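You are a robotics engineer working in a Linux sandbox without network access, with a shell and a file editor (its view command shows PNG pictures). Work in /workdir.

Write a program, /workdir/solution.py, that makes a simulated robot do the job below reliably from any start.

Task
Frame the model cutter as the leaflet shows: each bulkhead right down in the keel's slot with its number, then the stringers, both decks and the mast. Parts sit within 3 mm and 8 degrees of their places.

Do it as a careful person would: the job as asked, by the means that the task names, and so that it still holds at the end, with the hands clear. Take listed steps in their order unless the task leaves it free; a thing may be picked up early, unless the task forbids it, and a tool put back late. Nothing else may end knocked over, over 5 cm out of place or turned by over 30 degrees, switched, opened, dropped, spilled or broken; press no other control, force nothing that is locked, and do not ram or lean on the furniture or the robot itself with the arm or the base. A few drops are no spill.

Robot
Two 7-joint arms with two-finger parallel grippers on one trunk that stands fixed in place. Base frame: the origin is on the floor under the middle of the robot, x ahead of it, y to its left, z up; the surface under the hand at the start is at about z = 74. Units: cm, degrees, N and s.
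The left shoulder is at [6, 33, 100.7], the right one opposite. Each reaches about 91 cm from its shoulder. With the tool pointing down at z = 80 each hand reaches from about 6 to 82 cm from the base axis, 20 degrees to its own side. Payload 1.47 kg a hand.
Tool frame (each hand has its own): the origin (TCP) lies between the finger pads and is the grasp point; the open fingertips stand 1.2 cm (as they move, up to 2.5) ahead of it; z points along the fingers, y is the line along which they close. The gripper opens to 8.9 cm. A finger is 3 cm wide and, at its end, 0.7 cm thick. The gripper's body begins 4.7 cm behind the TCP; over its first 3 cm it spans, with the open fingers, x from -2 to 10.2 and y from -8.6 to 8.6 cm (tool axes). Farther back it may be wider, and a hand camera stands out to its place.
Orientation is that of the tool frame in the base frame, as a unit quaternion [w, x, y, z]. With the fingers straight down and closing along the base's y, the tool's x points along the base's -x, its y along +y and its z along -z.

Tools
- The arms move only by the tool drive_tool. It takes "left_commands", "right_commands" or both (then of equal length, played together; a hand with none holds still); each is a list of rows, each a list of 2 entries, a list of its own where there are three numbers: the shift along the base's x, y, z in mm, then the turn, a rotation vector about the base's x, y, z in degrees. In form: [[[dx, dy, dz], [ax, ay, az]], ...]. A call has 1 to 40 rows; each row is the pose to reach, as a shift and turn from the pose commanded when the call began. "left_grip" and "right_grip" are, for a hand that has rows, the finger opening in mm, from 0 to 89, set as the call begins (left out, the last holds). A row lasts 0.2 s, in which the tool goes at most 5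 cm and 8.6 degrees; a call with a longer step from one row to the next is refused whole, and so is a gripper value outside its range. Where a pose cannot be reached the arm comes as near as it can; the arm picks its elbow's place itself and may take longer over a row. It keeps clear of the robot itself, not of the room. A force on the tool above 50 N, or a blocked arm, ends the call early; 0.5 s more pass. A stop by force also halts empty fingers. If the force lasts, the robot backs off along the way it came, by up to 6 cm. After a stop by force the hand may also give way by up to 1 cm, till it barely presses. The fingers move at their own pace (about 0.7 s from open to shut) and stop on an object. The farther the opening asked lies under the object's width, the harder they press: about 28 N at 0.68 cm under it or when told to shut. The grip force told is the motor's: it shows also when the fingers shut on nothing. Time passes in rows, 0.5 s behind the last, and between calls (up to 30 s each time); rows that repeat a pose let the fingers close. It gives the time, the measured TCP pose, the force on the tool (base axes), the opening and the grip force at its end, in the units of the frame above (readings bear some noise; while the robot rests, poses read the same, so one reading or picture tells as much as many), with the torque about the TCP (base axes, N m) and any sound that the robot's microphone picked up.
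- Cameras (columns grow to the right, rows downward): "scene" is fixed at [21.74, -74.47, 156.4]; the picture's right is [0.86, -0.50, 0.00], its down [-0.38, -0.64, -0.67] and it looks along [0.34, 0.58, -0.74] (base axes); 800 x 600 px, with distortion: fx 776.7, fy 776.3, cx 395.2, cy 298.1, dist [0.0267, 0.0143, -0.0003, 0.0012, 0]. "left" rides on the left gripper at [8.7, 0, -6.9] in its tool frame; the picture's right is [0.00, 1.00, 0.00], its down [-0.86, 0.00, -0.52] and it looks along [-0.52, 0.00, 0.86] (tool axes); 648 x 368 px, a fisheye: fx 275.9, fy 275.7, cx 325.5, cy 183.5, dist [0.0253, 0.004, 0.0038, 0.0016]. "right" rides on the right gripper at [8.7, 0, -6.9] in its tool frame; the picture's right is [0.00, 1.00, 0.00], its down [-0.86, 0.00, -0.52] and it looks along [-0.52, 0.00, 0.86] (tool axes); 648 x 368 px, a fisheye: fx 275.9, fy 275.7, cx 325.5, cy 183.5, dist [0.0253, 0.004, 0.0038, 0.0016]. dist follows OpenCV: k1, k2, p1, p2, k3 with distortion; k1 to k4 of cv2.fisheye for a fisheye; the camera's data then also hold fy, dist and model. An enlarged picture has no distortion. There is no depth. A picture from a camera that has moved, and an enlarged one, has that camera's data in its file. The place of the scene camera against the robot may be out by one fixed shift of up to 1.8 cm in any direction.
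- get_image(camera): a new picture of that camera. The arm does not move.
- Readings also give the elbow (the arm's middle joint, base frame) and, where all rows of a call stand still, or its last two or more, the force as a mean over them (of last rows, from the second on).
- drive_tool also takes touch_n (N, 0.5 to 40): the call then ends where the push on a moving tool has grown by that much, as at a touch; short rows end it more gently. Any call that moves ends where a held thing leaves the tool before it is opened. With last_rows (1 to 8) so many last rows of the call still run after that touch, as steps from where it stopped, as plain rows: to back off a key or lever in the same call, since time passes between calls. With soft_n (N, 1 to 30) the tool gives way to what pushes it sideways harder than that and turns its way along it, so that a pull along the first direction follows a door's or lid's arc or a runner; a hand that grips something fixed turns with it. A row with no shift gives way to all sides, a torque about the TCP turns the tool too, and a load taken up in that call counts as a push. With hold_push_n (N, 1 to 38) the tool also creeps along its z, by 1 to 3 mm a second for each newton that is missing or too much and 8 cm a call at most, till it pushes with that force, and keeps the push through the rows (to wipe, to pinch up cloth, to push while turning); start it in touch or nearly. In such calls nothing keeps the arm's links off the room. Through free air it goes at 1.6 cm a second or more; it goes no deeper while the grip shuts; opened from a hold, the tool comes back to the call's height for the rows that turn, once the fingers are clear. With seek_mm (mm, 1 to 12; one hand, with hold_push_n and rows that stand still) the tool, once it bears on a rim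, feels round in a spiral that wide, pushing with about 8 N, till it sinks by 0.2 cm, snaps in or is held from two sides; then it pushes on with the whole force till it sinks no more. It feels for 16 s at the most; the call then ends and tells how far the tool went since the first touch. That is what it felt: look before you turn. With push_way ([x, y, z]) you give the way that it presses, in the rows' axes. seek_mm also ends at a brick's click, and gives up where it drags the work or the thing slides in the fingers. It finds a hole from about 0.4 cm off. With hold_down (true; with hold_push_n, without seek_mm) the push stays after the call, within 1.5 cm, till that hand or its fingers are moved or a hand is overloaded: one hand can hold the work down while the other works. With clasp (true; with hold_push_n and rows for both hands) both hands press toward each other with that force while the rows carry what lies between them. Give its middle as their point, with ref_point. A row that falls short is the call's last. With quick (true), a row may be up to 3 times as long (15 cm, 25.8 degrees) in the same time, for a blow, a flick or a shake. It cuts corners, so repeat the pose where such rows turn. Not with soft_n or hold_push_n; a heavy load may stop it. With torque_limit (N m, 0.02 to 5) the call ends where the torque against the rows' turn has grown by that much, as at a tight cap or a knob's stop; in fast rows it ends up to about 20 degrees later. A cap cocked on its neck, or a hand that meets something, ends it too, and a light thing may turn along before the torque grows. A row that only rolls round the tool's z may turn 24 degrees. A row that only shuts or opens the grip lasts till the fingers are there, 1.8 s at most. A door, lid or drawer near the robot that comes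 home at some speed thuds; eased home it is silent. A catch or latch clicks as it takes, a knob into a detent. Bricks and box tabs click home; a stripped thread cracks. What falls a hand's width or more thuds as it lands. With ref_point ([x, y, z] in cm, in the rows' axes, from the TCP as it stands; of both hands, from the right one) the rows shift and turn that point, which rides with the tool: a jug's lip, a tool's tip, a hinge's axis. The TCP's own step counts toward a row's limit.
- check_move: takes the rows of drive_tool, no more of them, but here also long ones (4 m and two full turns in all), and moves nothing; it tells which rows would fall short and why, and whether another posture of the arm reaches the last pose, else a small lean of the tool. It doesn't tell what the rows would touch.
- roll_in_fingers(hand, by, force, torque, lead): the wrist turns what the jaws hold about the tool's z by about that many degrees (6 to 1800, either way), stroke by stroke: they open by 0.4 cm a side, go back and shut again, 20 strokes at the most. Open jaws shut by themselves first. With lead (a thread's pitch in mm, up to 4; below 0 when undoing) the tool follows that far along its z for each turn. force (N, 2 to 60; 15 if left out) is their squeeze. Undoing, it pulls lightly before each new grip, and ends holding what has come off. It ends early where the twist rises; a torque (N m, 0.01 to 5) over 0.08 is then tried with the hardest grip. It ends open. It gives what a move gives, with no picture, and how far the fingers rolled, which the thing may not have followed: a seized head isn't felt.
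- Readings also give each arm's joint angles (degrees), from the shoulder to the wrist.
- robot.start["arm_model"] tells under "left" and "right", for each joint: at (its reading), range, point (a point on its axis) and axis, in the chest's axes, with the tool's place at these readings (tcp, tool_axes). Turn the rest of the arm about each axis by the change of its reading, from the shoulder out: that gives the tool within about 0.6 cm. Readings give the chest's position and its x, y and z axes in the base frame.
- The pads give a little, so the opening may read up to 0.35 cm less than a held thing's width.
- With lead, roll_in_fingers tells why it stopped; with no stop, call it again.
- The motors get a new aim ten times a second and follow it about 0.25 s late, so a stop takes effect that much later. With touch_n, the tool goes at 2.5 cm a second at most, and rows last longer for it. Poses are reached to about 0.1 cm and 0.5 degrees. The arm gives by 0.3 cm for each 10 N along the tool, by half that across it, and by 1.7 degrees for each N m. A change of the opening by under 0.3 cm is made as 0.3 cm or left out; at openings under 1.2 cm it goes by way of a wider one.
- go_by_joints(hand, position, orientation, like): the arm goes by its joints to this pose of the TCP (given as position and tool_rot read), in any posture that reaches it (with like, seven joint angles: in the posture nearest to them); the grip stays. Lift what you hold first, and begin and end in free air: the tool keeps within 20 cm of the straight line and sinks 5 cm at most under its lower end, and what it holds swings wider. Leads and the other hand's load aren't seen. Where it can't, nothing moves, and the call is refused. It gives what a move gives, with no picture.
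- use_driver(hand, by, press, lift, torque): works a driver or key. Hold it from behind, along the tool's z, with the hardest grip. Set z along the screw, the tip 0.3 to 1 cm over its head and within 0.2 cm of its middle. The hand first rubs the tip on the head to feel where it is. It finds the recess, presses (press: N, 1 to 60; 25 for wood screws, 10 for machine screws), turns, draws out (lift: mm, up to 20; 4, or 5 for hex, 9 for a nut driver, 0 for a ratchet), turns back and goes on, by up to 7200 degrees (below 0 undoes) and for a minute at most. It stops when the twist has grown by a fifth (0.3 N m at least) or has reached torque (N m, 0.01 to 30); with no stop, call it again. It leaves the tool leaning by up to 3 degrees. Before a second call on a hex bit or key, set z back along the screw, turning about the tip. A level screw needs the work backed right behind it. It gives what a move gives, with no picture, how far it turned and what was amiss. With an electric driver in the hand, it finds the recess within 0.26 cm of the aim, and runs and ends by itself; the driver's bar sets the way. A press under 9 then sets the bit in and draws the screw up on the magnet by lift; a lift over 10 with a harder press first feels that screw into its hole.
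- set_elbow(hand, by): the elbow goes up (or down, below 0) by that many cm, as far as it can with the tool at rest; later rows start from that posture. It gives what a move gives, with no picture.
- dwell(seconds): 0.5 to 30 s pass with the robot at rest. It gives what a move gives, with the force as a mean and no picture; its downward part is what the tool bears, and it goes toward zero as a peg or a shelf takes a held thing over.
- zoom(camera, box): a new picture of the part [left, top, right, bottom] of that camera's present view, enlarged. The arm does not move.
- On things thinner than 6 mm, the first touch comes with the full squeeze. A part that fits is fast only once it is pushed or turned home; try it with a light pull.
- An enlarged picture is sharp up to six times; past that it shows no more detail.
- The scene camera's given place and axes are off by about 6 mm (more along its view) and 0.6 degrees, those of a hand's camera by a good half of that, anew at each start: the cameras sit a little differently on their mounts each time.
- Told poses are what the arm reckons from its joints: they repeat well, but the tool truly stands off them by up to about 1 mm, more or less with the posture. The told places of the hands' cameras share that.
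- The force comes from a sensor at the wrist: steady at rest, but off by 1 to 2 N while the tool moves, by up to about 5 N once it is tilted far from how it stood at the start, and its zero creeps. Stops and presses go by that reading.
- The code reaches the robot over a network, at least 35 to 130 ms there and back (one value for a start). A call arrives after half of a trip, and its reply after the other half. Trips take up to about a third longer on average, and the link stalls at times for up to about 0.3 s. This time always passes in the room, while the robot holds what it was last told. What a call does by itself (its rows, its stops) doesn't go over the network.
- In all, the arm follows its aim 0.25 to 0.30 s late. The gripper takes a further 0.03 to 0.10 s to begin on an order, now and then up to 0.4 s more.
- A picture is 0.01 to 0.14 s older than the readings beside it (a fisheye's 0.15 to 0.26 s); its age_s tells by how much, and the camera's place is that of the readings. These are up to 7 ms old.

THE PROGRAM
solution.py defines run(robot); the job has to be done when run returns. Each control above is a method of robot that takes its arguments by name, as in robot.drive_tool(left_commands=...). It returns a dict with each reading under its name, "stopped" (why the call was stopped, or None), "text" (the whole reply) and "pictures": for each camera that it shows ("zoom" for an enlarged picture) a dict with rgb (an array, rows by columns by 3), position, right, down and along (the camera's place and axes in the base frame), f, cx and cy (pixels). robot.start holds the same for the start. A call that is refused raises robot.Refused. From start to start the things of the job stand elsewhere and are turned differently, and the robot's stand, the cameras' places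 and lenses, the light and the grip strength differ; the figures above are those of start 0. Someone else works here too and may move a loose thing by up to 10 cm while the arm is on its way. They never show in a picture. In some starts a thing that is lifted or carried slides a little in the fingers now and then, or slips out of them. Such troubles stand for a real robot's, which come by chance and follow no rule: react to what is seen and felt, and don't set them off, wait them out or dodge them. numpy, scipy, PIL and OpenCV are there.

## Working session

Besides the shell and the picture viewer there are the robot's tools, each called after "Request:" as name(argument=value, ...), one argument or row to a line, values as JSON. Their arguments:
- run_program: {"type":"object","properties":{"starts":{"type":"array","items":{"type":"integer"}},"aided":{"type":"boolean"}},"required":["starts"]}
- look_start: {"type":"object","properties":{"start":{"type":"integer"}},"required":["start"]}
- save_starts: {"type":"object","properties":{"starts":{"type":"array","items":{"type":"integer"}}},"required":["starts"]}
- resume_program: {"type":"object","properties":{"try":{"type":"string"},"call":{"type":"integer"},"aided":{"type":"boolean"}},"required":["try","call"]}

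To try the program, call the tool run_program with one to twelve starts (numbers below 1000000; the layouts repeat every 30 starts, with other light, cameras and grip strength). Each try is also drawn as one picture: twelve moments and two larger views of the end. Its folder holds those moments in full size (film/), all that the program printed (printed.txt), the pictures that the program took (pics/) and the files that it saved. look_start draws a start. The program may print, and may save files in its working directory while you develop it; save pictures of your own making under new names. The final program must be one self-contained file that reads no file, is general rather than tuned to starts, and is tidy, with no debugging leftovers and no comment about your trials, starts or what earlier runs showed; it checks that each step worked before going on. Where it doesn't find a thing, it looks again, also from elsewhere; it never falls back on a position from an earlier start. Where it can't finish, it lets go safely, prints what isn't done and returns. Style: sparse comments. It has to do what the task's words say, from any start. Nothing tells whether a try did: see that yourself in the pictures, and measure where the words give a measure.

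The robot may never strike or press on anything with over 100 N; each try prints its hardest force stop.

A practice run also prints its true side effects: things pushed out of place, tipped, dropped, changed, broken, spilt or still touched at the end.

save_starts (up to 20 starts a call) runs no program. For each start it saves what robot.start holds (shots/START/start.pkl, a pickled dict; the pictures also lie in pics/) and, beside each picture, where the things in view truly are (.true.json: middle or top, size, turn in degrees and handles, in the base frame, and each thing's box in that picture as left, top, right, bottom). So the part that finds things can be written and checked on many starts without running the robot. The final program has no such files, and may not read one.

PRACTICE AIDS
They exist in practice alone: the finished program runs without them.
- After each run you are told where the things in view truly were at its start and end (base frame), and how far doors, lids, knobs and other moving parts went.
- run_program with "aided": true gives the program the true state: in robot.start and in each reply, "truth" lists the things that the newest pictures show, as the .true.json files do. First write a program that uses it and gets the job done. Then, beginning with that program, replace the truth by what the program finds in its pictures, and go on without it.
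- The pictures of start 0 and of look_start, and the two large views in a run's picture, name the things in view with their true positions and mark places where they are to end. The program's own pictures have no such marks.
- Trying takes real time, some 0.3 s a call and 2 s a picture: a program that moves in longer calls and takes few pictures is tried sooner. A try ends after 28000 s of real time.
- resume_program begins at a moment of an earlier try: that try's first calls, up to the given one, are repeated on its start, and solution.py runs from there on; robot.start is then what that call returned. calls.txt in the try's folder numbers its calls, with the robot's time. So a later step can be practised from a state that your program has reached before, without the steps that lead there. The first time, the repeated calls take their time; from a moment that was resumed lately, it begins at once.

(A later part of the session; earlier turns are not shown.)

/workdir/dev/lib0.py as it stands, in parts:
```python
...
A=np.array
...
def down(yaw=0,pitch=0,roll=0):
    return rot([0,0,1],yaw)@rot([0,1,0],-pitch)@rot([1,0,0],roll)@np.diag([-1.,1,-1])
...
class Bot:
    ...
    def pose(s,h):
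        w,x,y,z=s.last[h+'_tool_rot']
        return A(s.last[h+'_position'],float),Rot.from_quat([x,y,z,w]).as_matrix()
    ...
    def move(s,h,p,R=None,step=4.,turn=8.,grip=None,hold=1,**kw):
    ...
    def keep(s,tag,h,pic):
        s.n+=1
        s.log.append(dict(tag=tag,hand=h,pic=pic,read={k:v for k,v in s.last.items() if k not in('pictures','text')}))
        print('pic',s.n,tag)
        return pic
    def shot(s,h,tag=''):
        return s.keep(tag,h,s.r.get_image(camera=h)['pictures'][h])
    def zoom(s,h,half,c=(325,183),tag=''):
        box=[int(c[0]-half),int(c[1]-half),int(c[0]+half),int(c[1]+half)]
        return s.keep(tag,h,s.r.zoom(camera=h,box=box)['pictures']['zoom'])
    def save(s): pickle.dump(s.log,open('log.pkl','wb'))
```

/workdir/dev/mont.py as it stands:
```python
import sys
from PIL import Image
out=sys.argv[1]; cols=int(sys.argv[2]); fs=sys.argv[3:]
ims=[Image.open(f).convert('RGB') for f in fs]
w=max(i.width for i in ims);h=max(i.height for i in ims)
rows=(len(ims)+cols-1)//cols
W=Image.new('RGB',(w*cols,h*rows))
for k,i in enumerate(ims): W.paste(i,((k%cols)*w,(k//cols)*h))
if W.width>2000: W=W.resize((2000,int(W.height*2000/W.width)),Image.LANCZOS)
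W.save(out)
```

View /workdir/dev/m.png

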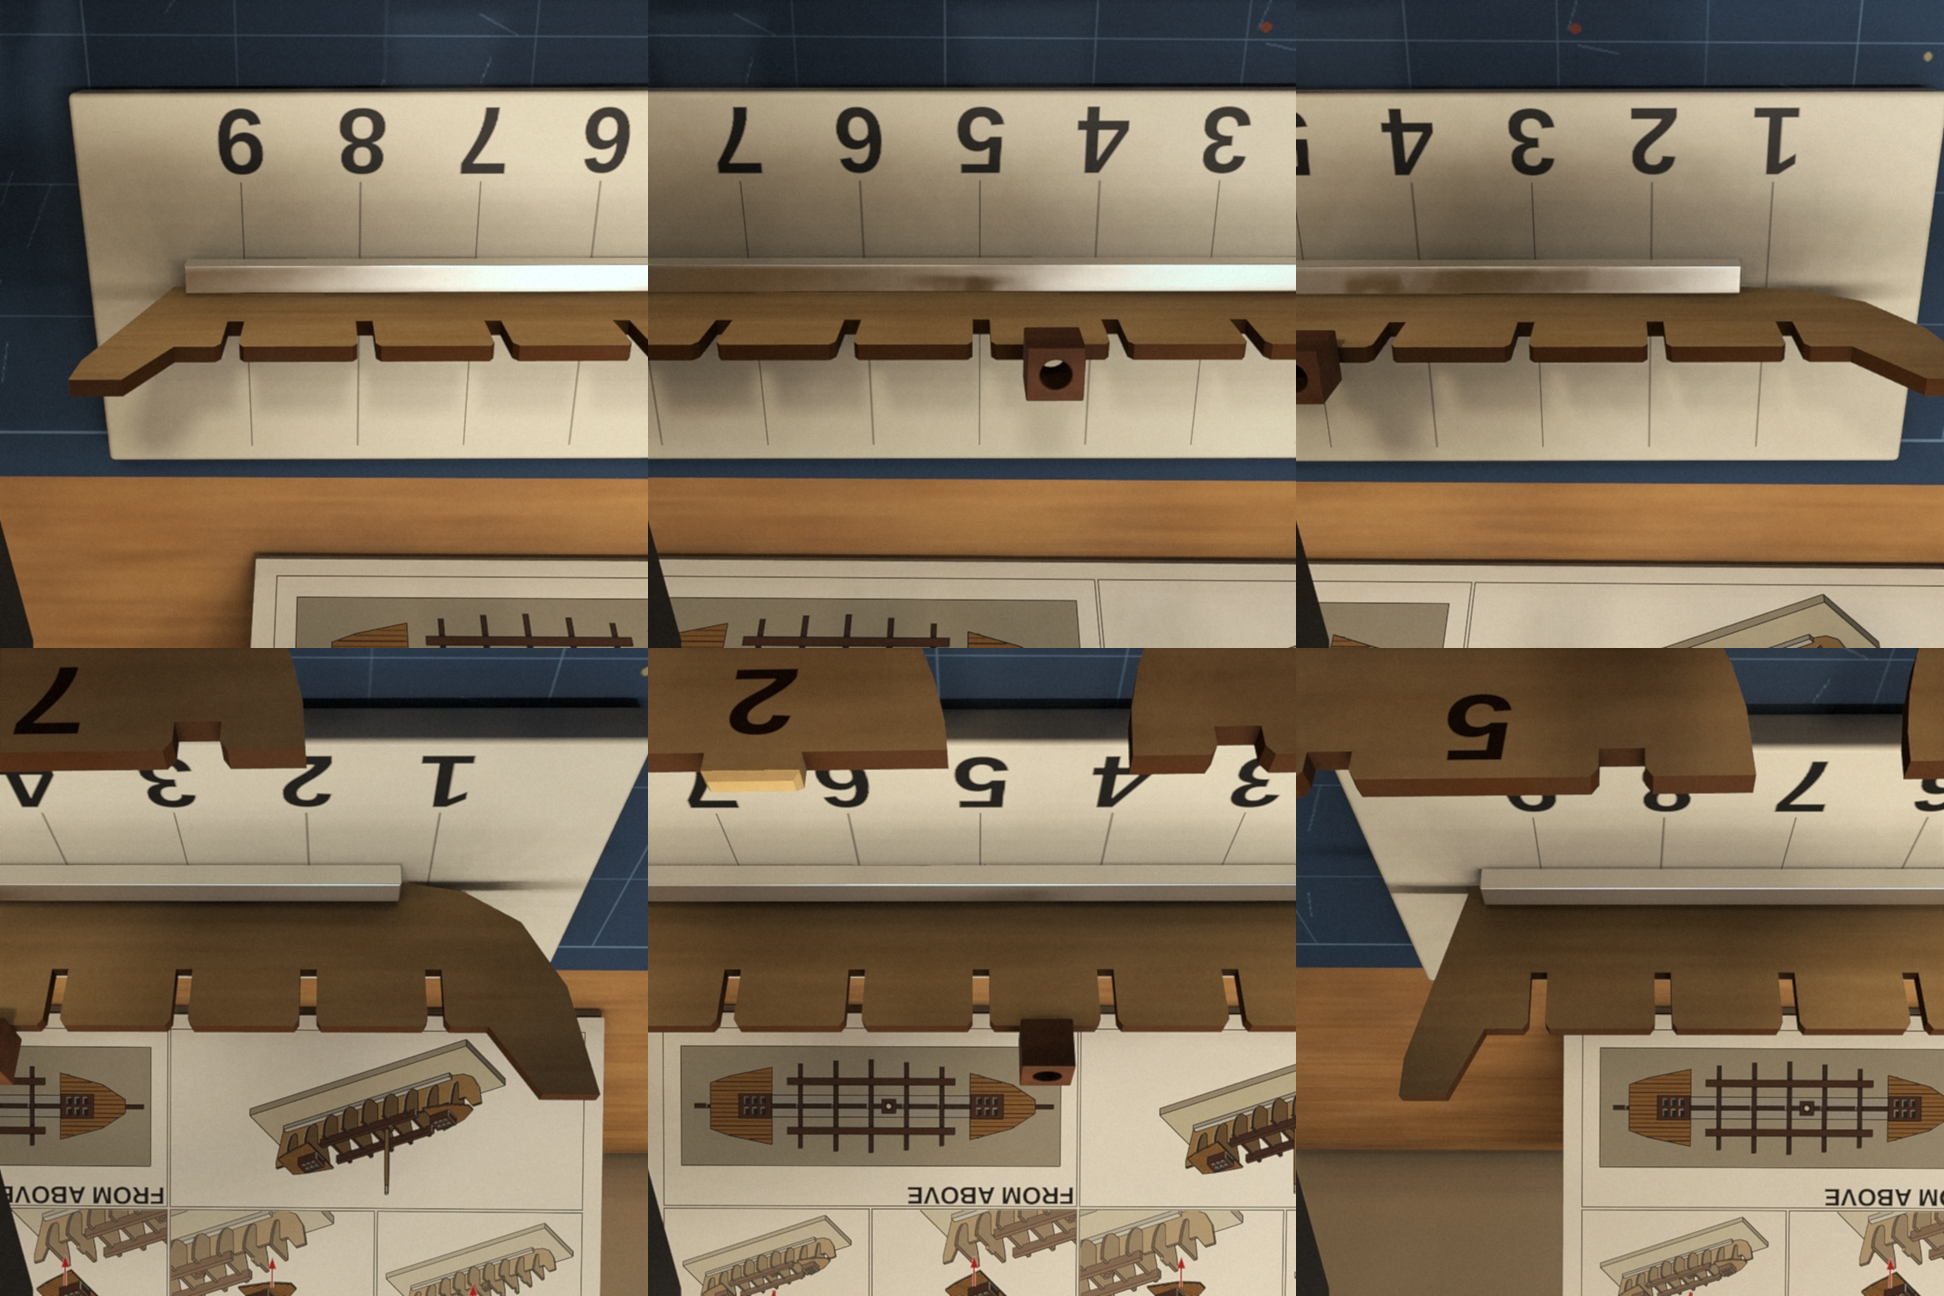

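```bash
cd /workdir; P=runs/005_start29/pics; python3 dev/mont.py dev/m.png 3 $(ls $P/*zoom.png | tail -6)
```

```text
(no output)
```

View /workdir/dev/m.png

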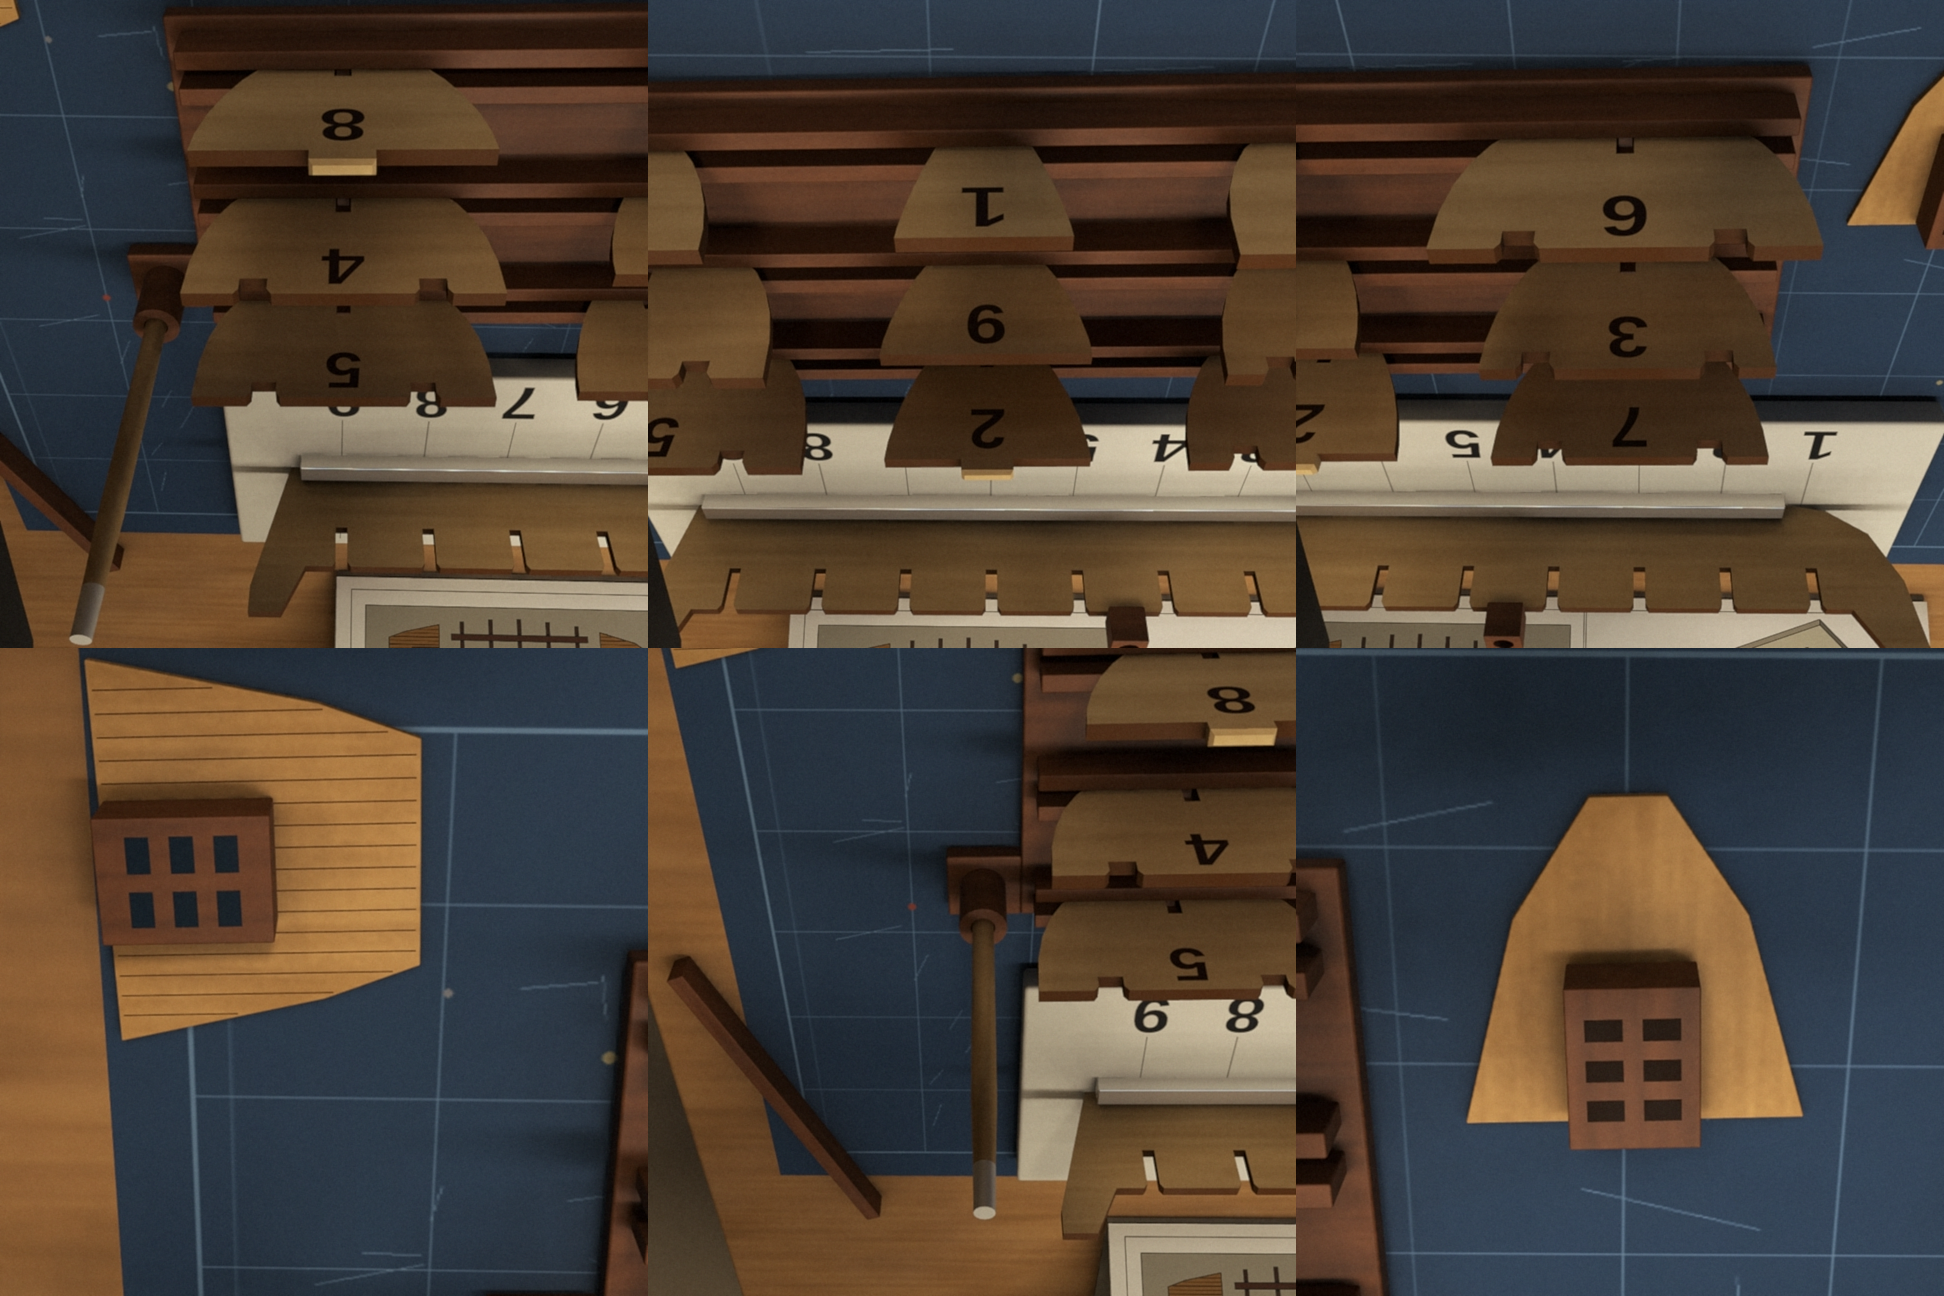

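```bash
cd /workdir; python3 -c "
import pickle
for s in range(30):
    d=pickle.load(open(f'shots/{s}/start.pkl','rb'))
    print(s,d['left_joint angles'],d['left_elbow'],d['right_joint angles'],d['right_elbow'],d['right_tool_rot'],d['chest position'][2], round(d['pictures']['right']['f']))
"; python3 -c "
from PIL import Image
W=Image.new('RGB',(1600,1200))
for i,s in enumerate([4,15,19,22]):
    W.paste(Image.open(f'/workdir/shots/{s}/pics/000_scene.png'),((i%2)*800,(i//2)*600))
W.save(f'/workdir/dev/m.png')
"
```

```text
0 [60.5, -19.4, -21.0, 115.5, -6.9, 82.9, -138.4] [5.09, 38.38, 130.01] [59.2, -26.1, -21.6, 120.7, -9.4, 83.9, -139.3] [3.3, -41.3, 129.19] [0.0, 0.0, 1.0, 0.0] 100.7 276
1 [39.9, -9.3, -12.6, 122.9, -2.2, 66.2, -151.6] [6.99, 33.68, 130.41] [91.4, -45.2, -63.8, 125.6, -40.1, 81.0, -136.1] [11.18, -52.01, 123.02] [0.0, 0.0, 1.0, 0.0] 100.7 276
2 [39.8, -13.3, -1.6, 110.7, -0.4, 82.6, -141.7] [4.8, 34.2, 130.4] [87.4, -47.7, -51.2, 118.9, -35.3, 94.6, -135.8] [9.21, -52.59, 122.92] [0.0, 0.0, 1.0, 0.0] 100.71 276
3 [20.5, 3.9, 15.7, 108.7, -1.3, 67.6, -143.3] [12.11, 29.2, 129.61] [75.9, -40.3, -41.5, 120.2, -25.5, 92.0, -139.3] [5.5, -49.3, 125.61] [0.0, -0.003, 1.0, -0.001] 100.69 276
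4 [49.8, -15.6, -11.3, 115.4, -3.1, 79.9, -140.4] [4.91, 35.9, 130.31] [75.1, -42.0, -40.8, 120.6, -26.1, 93.2, -139.2] [5.09, -50.01, 125.11] [0.001, 0.0, 1.0, 0.0] 100.69 276
5 [39.1, -14.3, -14.2, 124.7, -3.7, 69.2, -153.3] [4.99, 35.5, 130.3] [41.7, -7.5, -13.1, 120.6, -1.9, 66.7, -150.6] [7.7, -33.09, 130.39] [0.0, 0.0, 1.0, 0.0] 100.71 276
6 [53.7, -20.9, -16.1, 116.5, -5.7, 83.6, -140.8] [3.8, 38.51, 129.9] [101.3, -43.9, -68.1, 122.2, -40.8, 80.5, -131.4] [14.51, -50.62, 123.2] [0.0, 0.0, 1.0, 0.0] 100.69 276
7 [27.7, -0.6, 5.6, 107.4, 0.0, 73.2, -146.7] [10.12, 30.31, 130.09] [-68.4, -29.2, 44.7, 121.7, 20.4, 80.6, 148.9] [5.39, -21.39, 128.12] [0.0, 0.0, 1.0, 0.0] 100.7 276
8 [26.8, -5.0, 2.5, 119.2, 0.2, 65.8, -150.8] [8.32, 31.6, 130.3] [78.6, -35.0, -46.0, 123.4, -24.6, 83.2, -138.5] [7.0, -47.29, 126.79] [0.0, 0.0, 1.0, 0.0] 100.71 276
9 [38.9, -17.1, -15.0, 124.1, -4.5, 72.5, -154.0] [3.9, 36.4, 130.2] [77.4, -36.6, -44.9, 123.6, -25.0, 84.6, -138.7] [6.48, -47.9, 126.41] [0.001, 0.0, 1.0, 0.0] 100.7 276
10 [31.9, -6.0, -2.8, 118.3, -0.3, 67.6, -150.7] [7.89, 32.1, 130.4] [79.0, -36.2, -43.7, 117.3, -24.1, 90.6, -138.9] [6.88, -47.69, 126.58] [0.0, -0.001, 1.0, -0.001] 100.7 276
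11 [43.9, -11.1, -15.9, 114.2, -3.2, 76.6, -151.2] [6.49, 34.51, 130.4] [77.3, -36.8, -45.1, 124.9, -25.4, 83.8, -138.2] [6.41, -48.09, 126.41] [0.0, 0.002, 1.0, -0.002] 100.69 276
12 [36.7, -10.1, 2.9, 107.5, 0.6, 82.5, -140.7] [5.81, 32.8, 130.49] [72.4, -46.1, -40.6, 126.9, -28.1, 91.2, -139.1] [3.7, -51.51, 123.91] [0.001, -0.002, 1.0, -0.001] 100.71 276
13 [39.5, -14.6, -13.7, 114.3, -3.5, 80.0, -153.1] [4.89, 35.51, 130.31] [83.2, -19.7, -50.2, 118.2, -15.5, 75.3, -141.2] [9.19, -40.2, 129.4] [-0.001, 0.0, 1.0, 0.0] 100.71 276
14 [61.0, -23.0, -22.4, 118.6, -8.6, 82.8, -138.5] [4.4, 40.1, 129.59] [78.6, -33.6, -44.0, 117.2, -22.7, 88.4, -139.6] [7.01, -46.52, 127.19] [0.001, 0.0, 1.0, 0.0] 100.69 276
15 [48.3, -11.3, -19.7, 112.1, -3.9, 78.6, -150.2] [6.7, 34.9, 130.39] [76.3, -39.1, -45.3, 127.5, -26.8, 83.0, -138.2] [6.01, -48.99, 125.8] [0.001, 0.0, 1.0, 0.0] 100.7 276
16 [36.6, -10.4, 2.9, 111.0, 0.6, 79.3, -140.7] [5.71, 32.91, 130.5] [77.0, -38.0, -43.5, 121.6, -25.0, 88.1, -138.9] [6.19, -48.5, 126.1] [0.0, 0.001, 1.0, 0.0] 100.68 276
17 [39.8, -11.8, -13.3, 121.5, -2.9, 70.1, -152.3] [6.03, 34.61, 130.38] [86.3, -35.9, -51.2, 113.0, -27.2, 91.3, -139.6] [9.2, -47.71, 126.4] [0.0, -0.001, 1.0, 0.0] 100.7 276
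18 [54.6, -10.5, -25.0, 113.2, -4.5, 76.4, -148.9] [7.39, 34.8, 130.4] [82.0, -25.9, -49.3, 121.0, -19.9, 77.4, -139.7] [8.6, -43.19, 128.49] [0.0, 0.0, 1.0, 0.0] 100.7 276
19 [38.5, -19.3, -15.4, 122.6, -5.2, 76.2, -154.7] [3.0, 37.19, 130.0] [80.9, -32.0, -48.0, 123.2, -23.8, 80.4, -138.2] [7.9, -46.01, 127.39] [0.001, 0.0, 1.0, -0.002] 100.7 276
20 [39.9, -10.2, -12.8, 122.2, -2.4, 67.7, -151.8] [6.59, 34.0, 130.42] [83.4, -27.5, -49.3, 118.9, -20.9, 80.6, -139.0] [8.8, -43.9, 128.31] [0.001, -0.001, 1.0, -0.002] 100.71 276
21 [41.0, -6.9, -11.5, 114.9, -1.4, 71.8, -149.9] [7.88, 32.7, 130.41] [77.0, -37.0, -44.2, 122.9, -25.0, 85.9, -138.9] [6.29, -48.11, 126.4] [0.001, 0.0, 1.0, -0.001] 100.71 276
22 [28.8, -3.6, 2.4, 108.7, 0.2, 75.0, -148.8] [8.9, 31.2, 130.3] [67.1, -38.5, -54.5, 126.7, -30.9, 79.7, -154.3] [3.79, -49.29, 125.5] [0.0, 0.001, 1.0, 0.001] 100.7 276
23 [39.7, -13.7, -1.8, 116.6, -0.4, 77.1, -141.9] [4.7, 34.29, 130.4] [72.4, -46.9, -39.3, 124.0, -27.6, 95.0, -139.3] [3.62, -51.8, 123.71] [0.0, 0.0, 1.0, 0.0] 100.68 276
24 [39.0, -13.8, -14.1, 126.3, -3.6, 67.1, -153.3] [5.2, 35.3, 130.4] [82.2, -25.6, -50.3, 123.5, -20.3, 74.4, -139.6] [8.69, -43.1, 128.61] [0.001, 0.0, 1.0, 0.0] 100.69 276
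25 [38.7, -19.0, -15.4, 122.9, -5.1, 75.5, -154.5] [3.2, 37.11, 130.1] [94.1, -48.7, -59.4, 123.2, -40.3, 87.6, -132.0] [12.01, -52.91, 121.99] [0.0, 0.0, 1.0, 0.0] 100.69 276
26 [49.7, -15.3, -11.0, 113.2, -2.9, 81.9, -140.6] [5.0, 35.79, 130.32] [76.9, -37.9, -45.1, 125.8, -26.0, 83.7, -138.4] [6.2, -48.5, 126.1] [0.0, 0.0, 1.0, 0.0] 100.7 276
27 [55.5, -9.9, -25.7, 114.8, -4.5, 74.2, -148.7] [7.68, 34.61, 130.39] [107.3, -39.7, -86.9, 102.3, -40.1, 82.6, -152.2] [16.52, -49.09, 123.42] [-0.001, 0.002, 1.0, 0.0] 100.7 276
28 [31.6, -6.2, -2.8, 120.1, -0.3, 66.1, -151.1] [7.9, 32.18, 130.41] [60.4, -29.8, -22.9, 121.5, -11.1, 86.5, -139.1] [2.69, -42.99, 128.51] [-0.001, -0.001, 1.0, 0.0] 100.7 276
29 [59.5, -10.2, -29.2, 113.5, -5.1, 75.6, -148.1] [7.81, 34.89, 130.31] [74.1, -41.7, -42.3, 125.6, -26.6, 88.0, -139.1] [4.89, -49.91, 125.2] [0.0, 0.0, 1.0, 0.0] 100.68 276
```

View /workdir/dev/m.png

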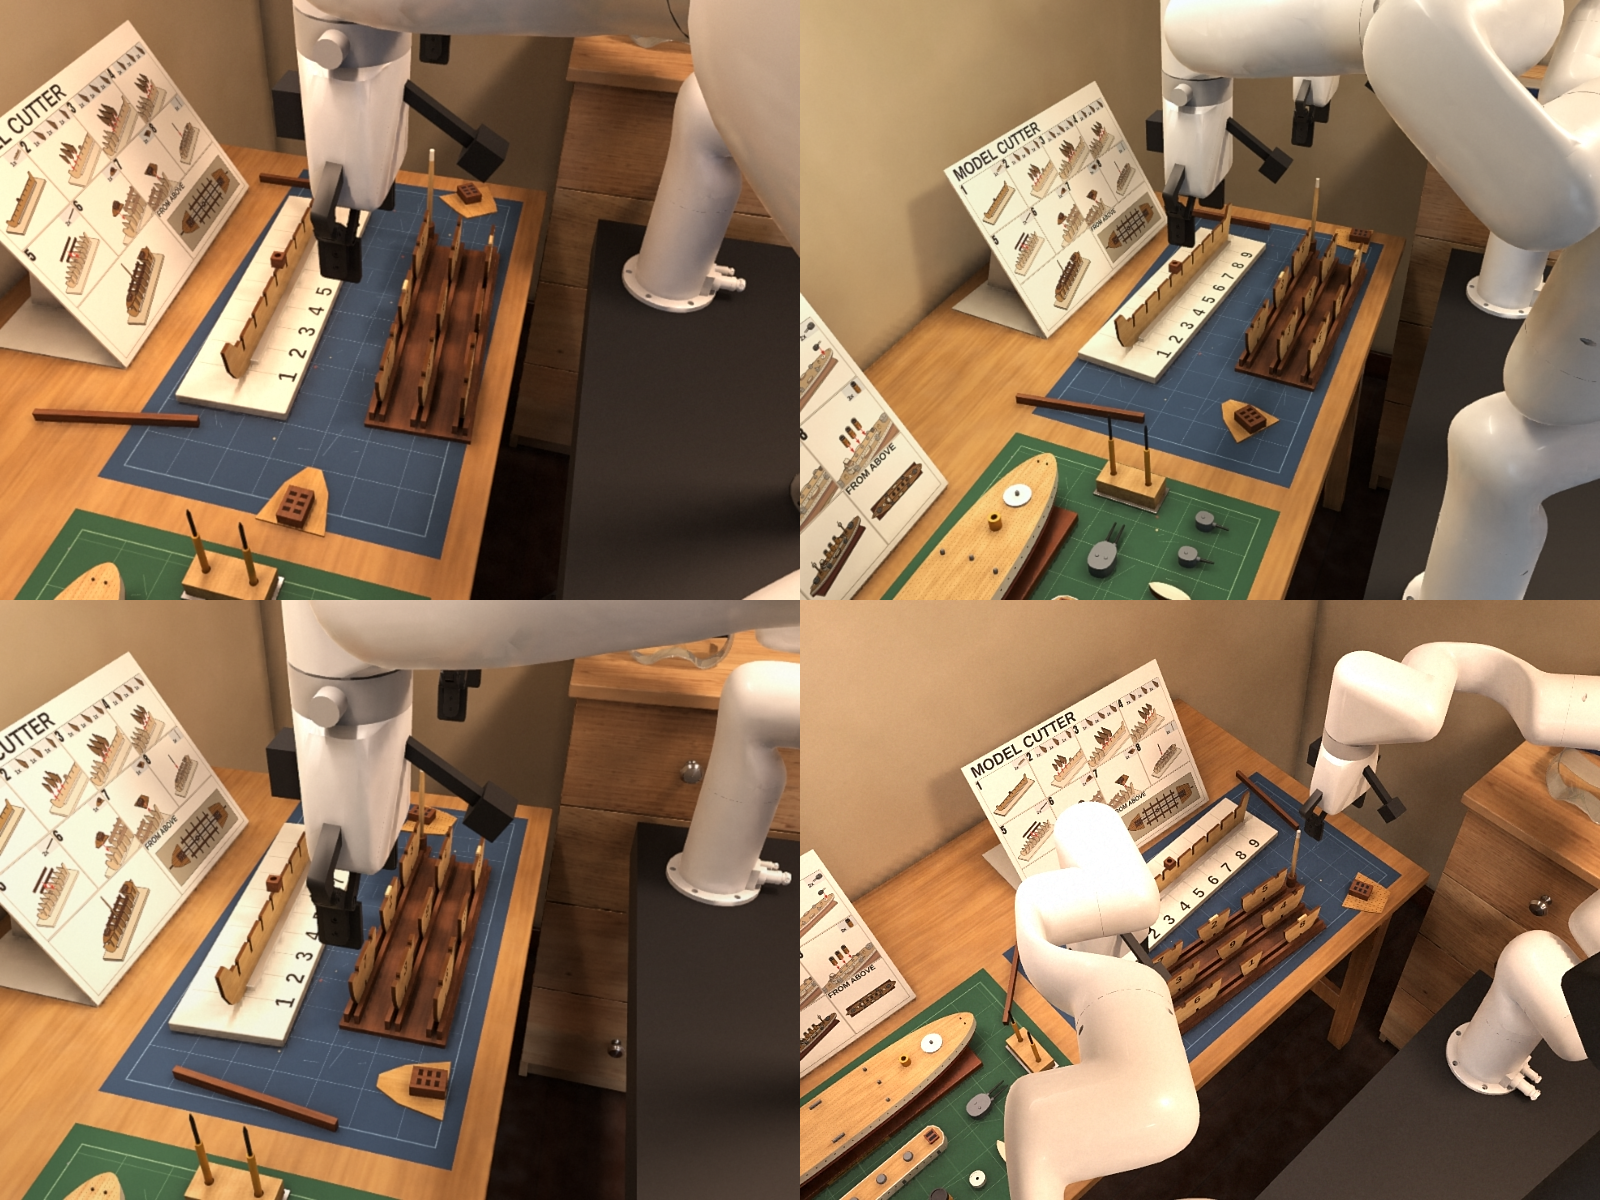

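```bash
cd /workdir; cat > dev/e2.py <<'E'
NAMES='one two three four five six seven eight nine'.split()
def sczoom(b,P,half,tag):
    c=b.r.start['pictures']['scene']; d=A(P)-c['position']
    u=c['cx']+c['f']*d@c['right']/(d@c['along']); v=c['cy']+c['f']*d@c['down']/(d@c['along'])
    return b.keep(tag,'scene',b.r.zoom(camera='scene',box=[int(u-half),int(v-half*.75),int(u+half),int(v+half*.75)])['pictures']['zoom'])
def run(robot):
    b=Bot(robot)
    import json
    T={}
    for c in ('scene','left','right'):
        for t in json.load(open(f'/workdir/shots/24/pics/000_{c}.true.json'))['things']: T[t['name']]=t
    print(str(robot.start.get('truth'))[:300])
    def st(h='right'): print('   ',b.last[h+'_elbow'],b.last[h+'_joint angles'])
    b.move('left',[25,45,115],down(0)); st('left')
    h='right'
    b.move(h,[45,-17,102],down(-90)); st()
    b.last=robot.set_elbow(hand=h,by=10); st(); print(b.last['text'])
    for n in range(9):
        t=T[f'number {NAMES[n]} bulkhead']; c=A(t['centre']); top=81.2 if n not in(0,8) else 80.3
        R=down(t['yaw'])
        b.move(h,[c[0],c[1],95],R,grip=25); st()
        b.move(h,[c[0],c[1],top+4],R)
        b.move(h,[c[0],c[1],top+.6],R,step=1,touch_n=4)
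        if n==0: b.shot(h,'pre')
        b.move(h,b.pose(h)[0],R,grip=0,hold=4)
        p0=b.pose(h)[0]
        b.move(h,p0+[0,0,4],R,step=1)
        b.move(h,p0+[0,0,12],R)
        b.move(h,[52,0,92],down(0)); st()
        sczoom(b,[52,0,88.5],66,f'shape{n+1}')
        if n in(0,1,4): b.shot(h,'held'); b.zoom(h,90,c=(325,150),tag='heldzoom')
        b.move(h,p0+[0,0,12],R); st()
        b.move(h,p0+[0,0,4],R)
        b.move(h,p0,R,step=1,touch_n=4)
        b.move(h,b.pose(h)[0],R,grip=20,hold=2)
        b.move(h,p0+[0,0,12],R)
    b.save()
E
cat dev/lib0.py dev/e2.py > solution.py
```

```text
(no output)
```

Request:
run_program(
  starts=[24],
  aided=true,
)

```text
start 24: the program ran to its end; ended at 221 s after 127 calls; force stops 0; side effects: none; picture: runs/006_start24/film.png
truly, at the start (base frame, cm): cutter keel middle [66.6, -12.2, 78.6], turned -90.0 degrees; number one bulkhead middle [44.7, -9.8, 77.6], turned -97.0 degrees; number two bulkhead middle [54.2, -11.0, 78.1], turned -97.0 degrees; number three bulkhead middle [50.9, 1.3, 78.0], turned -97.0 degrees; number four bulkhead middle [48.0, -22.1, 78.0], turned -97.0 degrees; number five bulkhead middle [52.7, -22.7, 78.0], turned -97.0 degrees; number six bulkhead middle [46.1, 1.9, 78.0], turned -97.0 degrees; number seven bulkhead middle [55.7, 0.7, 77.9], turned -97.0 degrees; number eight bulkhead middle [43.2, -21.5, 78.1], turned -97.0 degrees; number nine bulkhead middle [49.4, -10.4, 77.5], turned -97.0 degrees; stringer middle [74.6, 19.6, 74.7], turned -48.0 degrees; stringer middle [74.9, -39.2, 74.7], turned 16.0 degrees; pointed fore deck middle [46.8, 20.3, 74.9], turned 26.0 degrees; blunt aft deck middle [45.9, -38.7, 74.9], turned 28.0 degrees; wooden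 mast middle [51.8, -29.8, 82.3], turned 83.0 degrees; mast middle [54.4, 29.8, 80.5], turned -90.0 degrees
truly, at the end (base frame, cm): cutter keel middle [66.6, -12.2, 78.6], turned -90.0 degrees; number one bulkhead middle [44.7, -9.7, 77.6], turned -97.0 degrees; number two bulkhead middle [54.1, -11.0, 78.1], turned -97.0 degrees; number three bulkhead middle [50.9, 1.4, 78.0], turned -97.0 degrees; number four bulkhead middle [48.0, -22.0, 78.0], turned -97.0 degrees; number five bulkhead middle [52.6, -22.6, 78.0], turned -97.0 degrees; number six bulkhead middle [46.1, 2.0, 78.0], turned -97.0 degrees; number seven bulkhead middle [55.6, 0.8, 77.9], turned -97.0 degrees; number eight bulkhead middle [43.1, -21.4, 78.1], turned -97.0 degrees; number nine bulkhead middle [49.4, -10.3, 77.5], turned -97.0 degrees; stringer middle [74.6, 19.6, 74.7], turned -48.0 degrees; stringer middle [74.9, -39.2, 74.7], turned 16.0 degrees; pointed fore deck middle [46.8, 20.3, 74.9], turned 26.0 degrees; blunt aft deck middle [45.9, -38.7, 74.9], turned 28.0 degrees; wooden mast middle [51.8, -29.8, 82.3], turned 83.0 degrees; bulkhead rack middle [49.2, -11.8, 75.7], turned -97.0 degrees
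e t 190.6
    [7.1, -40.98, 129.39] [68.8, -20.7, -48.1, 135.7, -17.9, 59.7, -51.1]
move right [ 43.15 -21.52  85.76] err [ 0.07 -0.05  0.04] [0.09 0.08 0.03] F [-0.1, -0.1, 0.1] w 0.48 22.8 None t 191.8
move right [ 43.15 -21.52  81.76] err [0.03 0.03 0.38] [0.09 0.08 0.11] F [0.2, 0.0, 1.2] w 0.48 22.5 stopped in row 6 (right hand): the force on the tool changed by as much as was asked; the commanded pose now lies on the row's line, as far along as the tool got t 194.3
move right [ 43.18 -21.49  82.14] err [0. 0. 0.] [0.09 0.08 0.11] F [0.2, 0.0, 0.2] w 2.0 0.1 None t 195.6
move right [ 43.15 -21.52  93.76] err [-0.02 -0.08 -0.04] [ 0.16 -0.01  0.03] F [0.2, 0.0, -0.1] w 2.0 0.0 None t 197.1
move right [ 49.4 -10.4  95. ] err [0.02 0.08 0.04] [-0.32  0.02 -0.13] F [-0.2, 0.2, 0.2] w 2.48 0.0 None t 198.7
    [11.8, -27.32, 129.3] [72.8, 7.0, -46.9, 113.9, 5.5, 61.6, -59.4]
move right [ 49.4 -10.4  84.3] err [ 0.01 -0.03  0.02] [ 0.23 -0.26 -0.06] F [0.1, 0.2, 0.5] w 2.48 0.1 None t 200.2
move right [ 49.4 -10.4  80.9] err [ 0.01  0.01 -0.02] [ 0.02  0.32 -0.13] F [-0.1, -0.1, 0.1] w 2.48 0.1 None t 202.4
move right [ 49.41 -10.39  80.88] err [-0.03  0.01  0.  ] [-0.34 -0.3  -0.06] F [0.1, 0.1, 0.6] w 0.48 22.4 None t 204.1
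move right [ 49.38 -10.38  84.88] err [ 0.   -0.06 -0.07] [0.18 0.31 0.35] F [0.1, 0.2, 0.0] w 0.48 22.5 None t 205.8
move right [ 49.38 -10.38  92.88] err [0.01 0.09 0.11] [-0.1  -0.24 -0.13] F [0.4, 0.0, 0.2] w 0.48 23.1 None t 207.3
move right [52  0 92] err [-0.01 -0.06 -0.05] [-0.23  0.    0.  ] F [0.0, 0.3, -0.1] w 0.48 22.9 None t 210.7
    [15.89, -20.51, 125.79] [60.8, 23.2, -29.5, 97.8, 12.5, 62.5, -152.6]
pic 16 shape9
move right [ 49.38 -10.38  92.88] err [-0.06 -0.01 -0.03] [ 0.15 -0.17  0.19] F [-0.1, 0.0, 0.0] w 0.48 22.5 None t 214.3
    [11.9, -26.62, 129.18] [74.8, 8.6, -49.2, 116.6, 7.8, 57.8, -61.5]
move right [ 49.38 -10.38  84.88] err [ 0.03  0.   -0.01] [ 0.01  0.16 -0.22] F [-0.1, 0.1, 0.4] w 0.48 22.4 None t 215.6
move right [ 49.38 -10.38  80.88] err [0.05 0.05 0.37] [ 0.09  0.08 -0.22] F [0.0, -0.1, 0.9] w 0.48 22.3 stopped in row 5 (right hand): the force on the tool changed by as much as was asked; the commanded pose now lies on the row's line, as far along as the tool got t 218.2
move right [ 49.43 -10.33  81.25] err [0. 0. 0.] [ 0.17  0.15 -0.22] F [0.3, 0.1, 0.2] w 2.0 0.1 None t 219.5
move right [ 49.38 -10.38  92.88] err [-0.01 -0.05  0.  ] [-0.01 -0.16 -0.22] F [0.1, 0.3, -0.1] w 2.0 0.1 None t 221.0
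```

```bash
cd /workdir; head -c 5500 runs/006_start24/printed.txt; cat > dev/lg.py <<'E'
import sys,pickle,numpy as np
from PIL import Image
# usage: lg.py run cols tagprefix [scale]
L=pickle.load(open(f'/workdir/runs/{sys.argv[1]}/log.pkl','rb')); cols=int(sys.argv[2])
ims=[Image.fromarray(e['pic']['rgb']) for e in L if any(e['tag'].startswith(t) for t in sys.argv[3].split(','))]
w=max(i.width for i in ims);h=max(i.height for i in ims)
rows=(len(ims)+cols-1)//cols
W=Image.new('RGB',(w*cols,h*rows))
for k,i in enumerate(ims): W.paste(i,((k%cols)*w,(k//cols)*h))
if W.width>2000: W=W.resize((2000,int(W.height*2000/W.width)),Image.LANCZOS)
W.save('/workdir/dev/m.png')
E
python3 dev/lg.py 006_start24 3 shape; cp dev/m.png dev/m_a.png;  python3 dev/lg.py 006_start24 3 pre,held
```

```text
[{'name': 'cutter keel', 'centre': [66.6, -12.2, 78.6], 'size': [43.0, 13.6, 9.2], 'yaw': -90.0, 'tilt': 0, 'foot_top_z': [74.0, 83.2]}, {'name': 'number one bulkhead', 'centre': [44.7, -9.8, 77.6], 'size': [4.8, 0.5, 5.6], 'yaw': -97.0, 'tilt': 0, 'foot_top_z': [74.8, 80.4]}, {'name': 'number two b
move left [ 25  45 115] err [ 0.01 -0.03 -0.07] [-0.11  0.    0.11] F [-0.1, 0.0, -0.6] w 8.88 0.1 None t 2.8
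    [-8.6, 53.0, 117.2] [48.0, -65.2, -28.5, 119.9, -29.6, 118.8, -160.1]
move right [ 45 -17 102] err [-0.02 -0.06 -0.08] [-0.08  0.08 -0.08] F [0.2, -0.3, -0.3] w 8.88 0.1 None t 6.1
    [7.8, -37.6, 130.1] [67.3, -14.6, -40.6, 119.6, -10.0, 72.0, -59.2]
    [7.79, -37.5, 130.1] [67.3, -14.5, -40.6, 119.4, -9.9, 72.1, -59.4]
time: 7.1
left_position: [25.02, 44.96, 114.94]
left_tool_rot: [0.0, -0.001, 1.0, 0.0]
left_ft_force: [0.0, 0.3, -0.1]
left_ft_torque: [-0.04, 0.0, 0.01]
left_gripper_width: 8.88
left_finger_force: 0.0
left_joint angles: [48.0, -65.1, -28.5, 119.8, -29.6, 118.8, -160.1]
left_elbow: [-8.6, 53.0, 117.2]
right_position: [45.02, -17.01, 102.02]
right_tool_rot: [0.0, 0.707, 0.707, -0.001]
right_ft_force: [0.4, -0.1, 0.1]
right_ft_torque: [0.01, 0.06, 0.0]
right_gripper_width: 8.88
right_finger_force: 0.1
right_joint angles: [67.3, -14.5, -40.6, 119.4, -9.9, 72.1, -59.4]
right_elbow: [7.79, -37.5, 130.1]
right hand out of reach, approached as far as the arm can: row 1
chest position: [0.0, -0.02, 100.69]
chest axes: [[1.0, 0.0, 0.0], [0.0, 1.0, 0.0], [0.0, 0.0, 1.0]]
move right [44.7 -9.8 95. ] err [-0.05 -0.04 -0.06] [ 0.16 -0.01  0.11] F [0.0, -0.3, -0.1] w 2.48 0.0 None t 8.5
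    [9.89, -31.79, 130.22] [69.4, -3.2, -37.9, 122.8, -2.1, 59.6, -50.6]
move right [44.7 -9.8 84.3] err [ 0.03 -0.03  0.03] [ 0.08 -0.09  0.03] F [0.3, 0.0, 0.1] w 2.48 0.1 None t 10.0
move right [44.7 -9.8 80.9] err [ 0.03  0.08 -0.01] [ 0.08 -0.09  0.11] F [-0.4, -0.3, -0.1] w 2.48 0.1 None t 12.2
pic 1 pre
move right [44.73 -9.72 80.89] err [-0.01  0.    0.01] [ 0.08 -0.09  0.11] F [-0.4, -0.2, 0.2] w 0.48 22.6 None t 14.0
move right [44.72 -9.72 84.9 ] err [ 0.03 -0.08  0.02] [-0.39  0.27 -0.38] F [0.1, -0.1, 0.1] w 0.48 22.9 None t 15.7
move right [44.72 -9.72 92.9 ] err [-0.05  0.08  0.01] [0.   0.   0.11] F [0.2, -0.5, -0.3] w 0.48 22.4 None t 16.9
move right [52  0 92] err [ 0.01  0.01 -0.01] [0.11 0.23 0.  ] F [0.0, -0.1, -0.3] w 0.48 22.9 None t 20.4
    [16.3, -21.02, 125.9] [57.7, 22.8, -26.0, 97.5, 11.2, 62.5, -151.8]
pic 2 shape1
pic 3 held
pic 4 heldzoom
move right [44.72 -9.72 92.9 ] err [-0.02 -0.05 -0.06] [0.02 0.32 0.11] F [-0.2, -0.1, -0.1] w 0.48 22.3 None t 24.3
    [10.29, -30.79, 130.09] [68.7, -1.0, -37.6, 124.5, -0.6, 56.6, -51.7]
move right [44.72 -9.72 84.9 ] err [0.   0.02 0.04] [-0.11 -0.4  -0.29] F [0.2, -0.2, -0.4] w 0.48 22.7 None t 25.6
move right [44.72 -9.72 80.9 ] err [0.03 0.05 1.45] [-0.09 -0.08 -0.13] F [-0.3, -0.3, -0.4] w 0.48 22.4 stopped in row 5 (right hand): the force on the tool changed by as much as was asked; the commanded pose now lies on the row's line, as far along as the tool got t 27.6
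move right [44.75 -9.67 82.35] err [0.01 0.   0.  ] [-0.09 -0.08 -0.13] F [0.1, -0.3, -0.1] w 2.0 0.1 None t 28.9
move right [44.72 -9.72 92.9 ] err [-0.05 -0.08  0.03] [0.25 0.07 0.35] F [0.3, -0.4, -0.6] w 2.0 0.0 None t 30.4
move right [ 54.2 -11.   95. ] err [0.05 0.06 0.02] [-0.16  0.01 -0.06] F [-0.1, 0.0, 0.1] w 2.48 0.0 None t 31.9
    [14.5, -23.8, 127.7] [64.2, 16.7, -44.2, 104.0, 12.6, 64.5, -67.1]
move right [ 54.2 -11.   85.2] err [-0.01 -0.05  0.  ] [ 0.    0.   -0.13] F [0.1, -0.1, 0.2] w 2.48 0.0 None t 33.4
move right [ 54.2 -11.   81.8] err [-0.06  0.   -0.05] [ 0.    0.   -0.13] F [0.0, -0.4, 0.1] w 2.48 0.1 None t 35.6
move right [ 54.14 -11.    81.75] err [0.   0.01 0.01] [ 0.16 -0.01  0.35] F [0.2, -0.7, 0.1] w 0.48 22.8 None t 37.2
move right [ 54.14 -10.99  85.76] err [ 0.08 -0.01  0.03] [ 0.02  0.32 -0.13] F [-0.3, 0.2, 0.0] w 0.48 22.7 None t 39.0
move right [ 54.14 -10.99  93.76] err [-0.01 -0.03  0.04] [-0.18 -0.31  0.03] F [0.0, 0.0, -0.3] w 0.48 22.3 None t 40.2
move right [52  0 92] err [-0.03  0.1   0.  ] [-0.11 -0.23  0.  ] F [0.0, -0.5, -0.1] w 0.48 23.3 None t 43.7
    [16.4, -21.28, 125.99] [55.9, 22.2, -23.6, 97.8, 9.7, 61.9, -150.6]
pic 5 shape2
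pic 6 held
pic 7 heldzoom
move right [ 54.14 -10.99  93.76] err [ 0.05  0.01 -0.02] [ 0.31 -0.18  0.11] F [0.0, -0.2, -0.1] w 0.48 22.8 None t 47.6
    [14.71, -23.78, 127.69] [63.1, 16.7, -42.8, 105.9, 13.0, 62.1, -67.7]
move right [ 54.14 -10.99  85.76] err [-0.01 -0.11 -0.04] [-0.07  0.25  0.03] F [-0.2, -0.1, 0.1] w 0.48 23.0 None t 48.9
move right [ 54.14 -10.99  81.76] err [-0.06 -0.01  1.52] [-0.07  0.25  0.03] F [-0.2, -0.4, 0.8] w 0.48 22.4 stopped in row 4 (right hand): the force on the tool changed by as much as was asked; the commanded pose now lies on the row's line, as far along as the tool got t 50.9
move right [ 54.08 -11.    83.28] err [-0.01  0.    0.  ] [-0.01 -0.16  0.03] F [0.0, -0.3, 0.0] w 2.0 0.1 None t 52.2
move right [ 54.14 -10.99  93.76] err [ 0.07  0.   -0.01] [-0.02 -0.32  0.03] F [-0.2, -0.3, -0.2] w 2.0 0.0 None t 53.6
move right [50.9  1.3 95. ] err [-0.08  0.09 -0.02] [ 0.01  0.16 -0.13] F [-0.3, -0.3, 0.0] w 2.48 0.0 None t 55.3
    [14.6, -19.9, 125.99] [68.4, 23.0, -37.1, 94.7, 14.9, 67.5, -55.3]
move right [50.9  1.3 85.2] err [ 0.08 -0.08 -0.03] [ 0.02  0.32 -0.13] F [0.2, -0.1, -0.2] w 2.48 0.0 None t 56.8
move right [50.9  1.3 81.8] err [-0.03  0.01
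```

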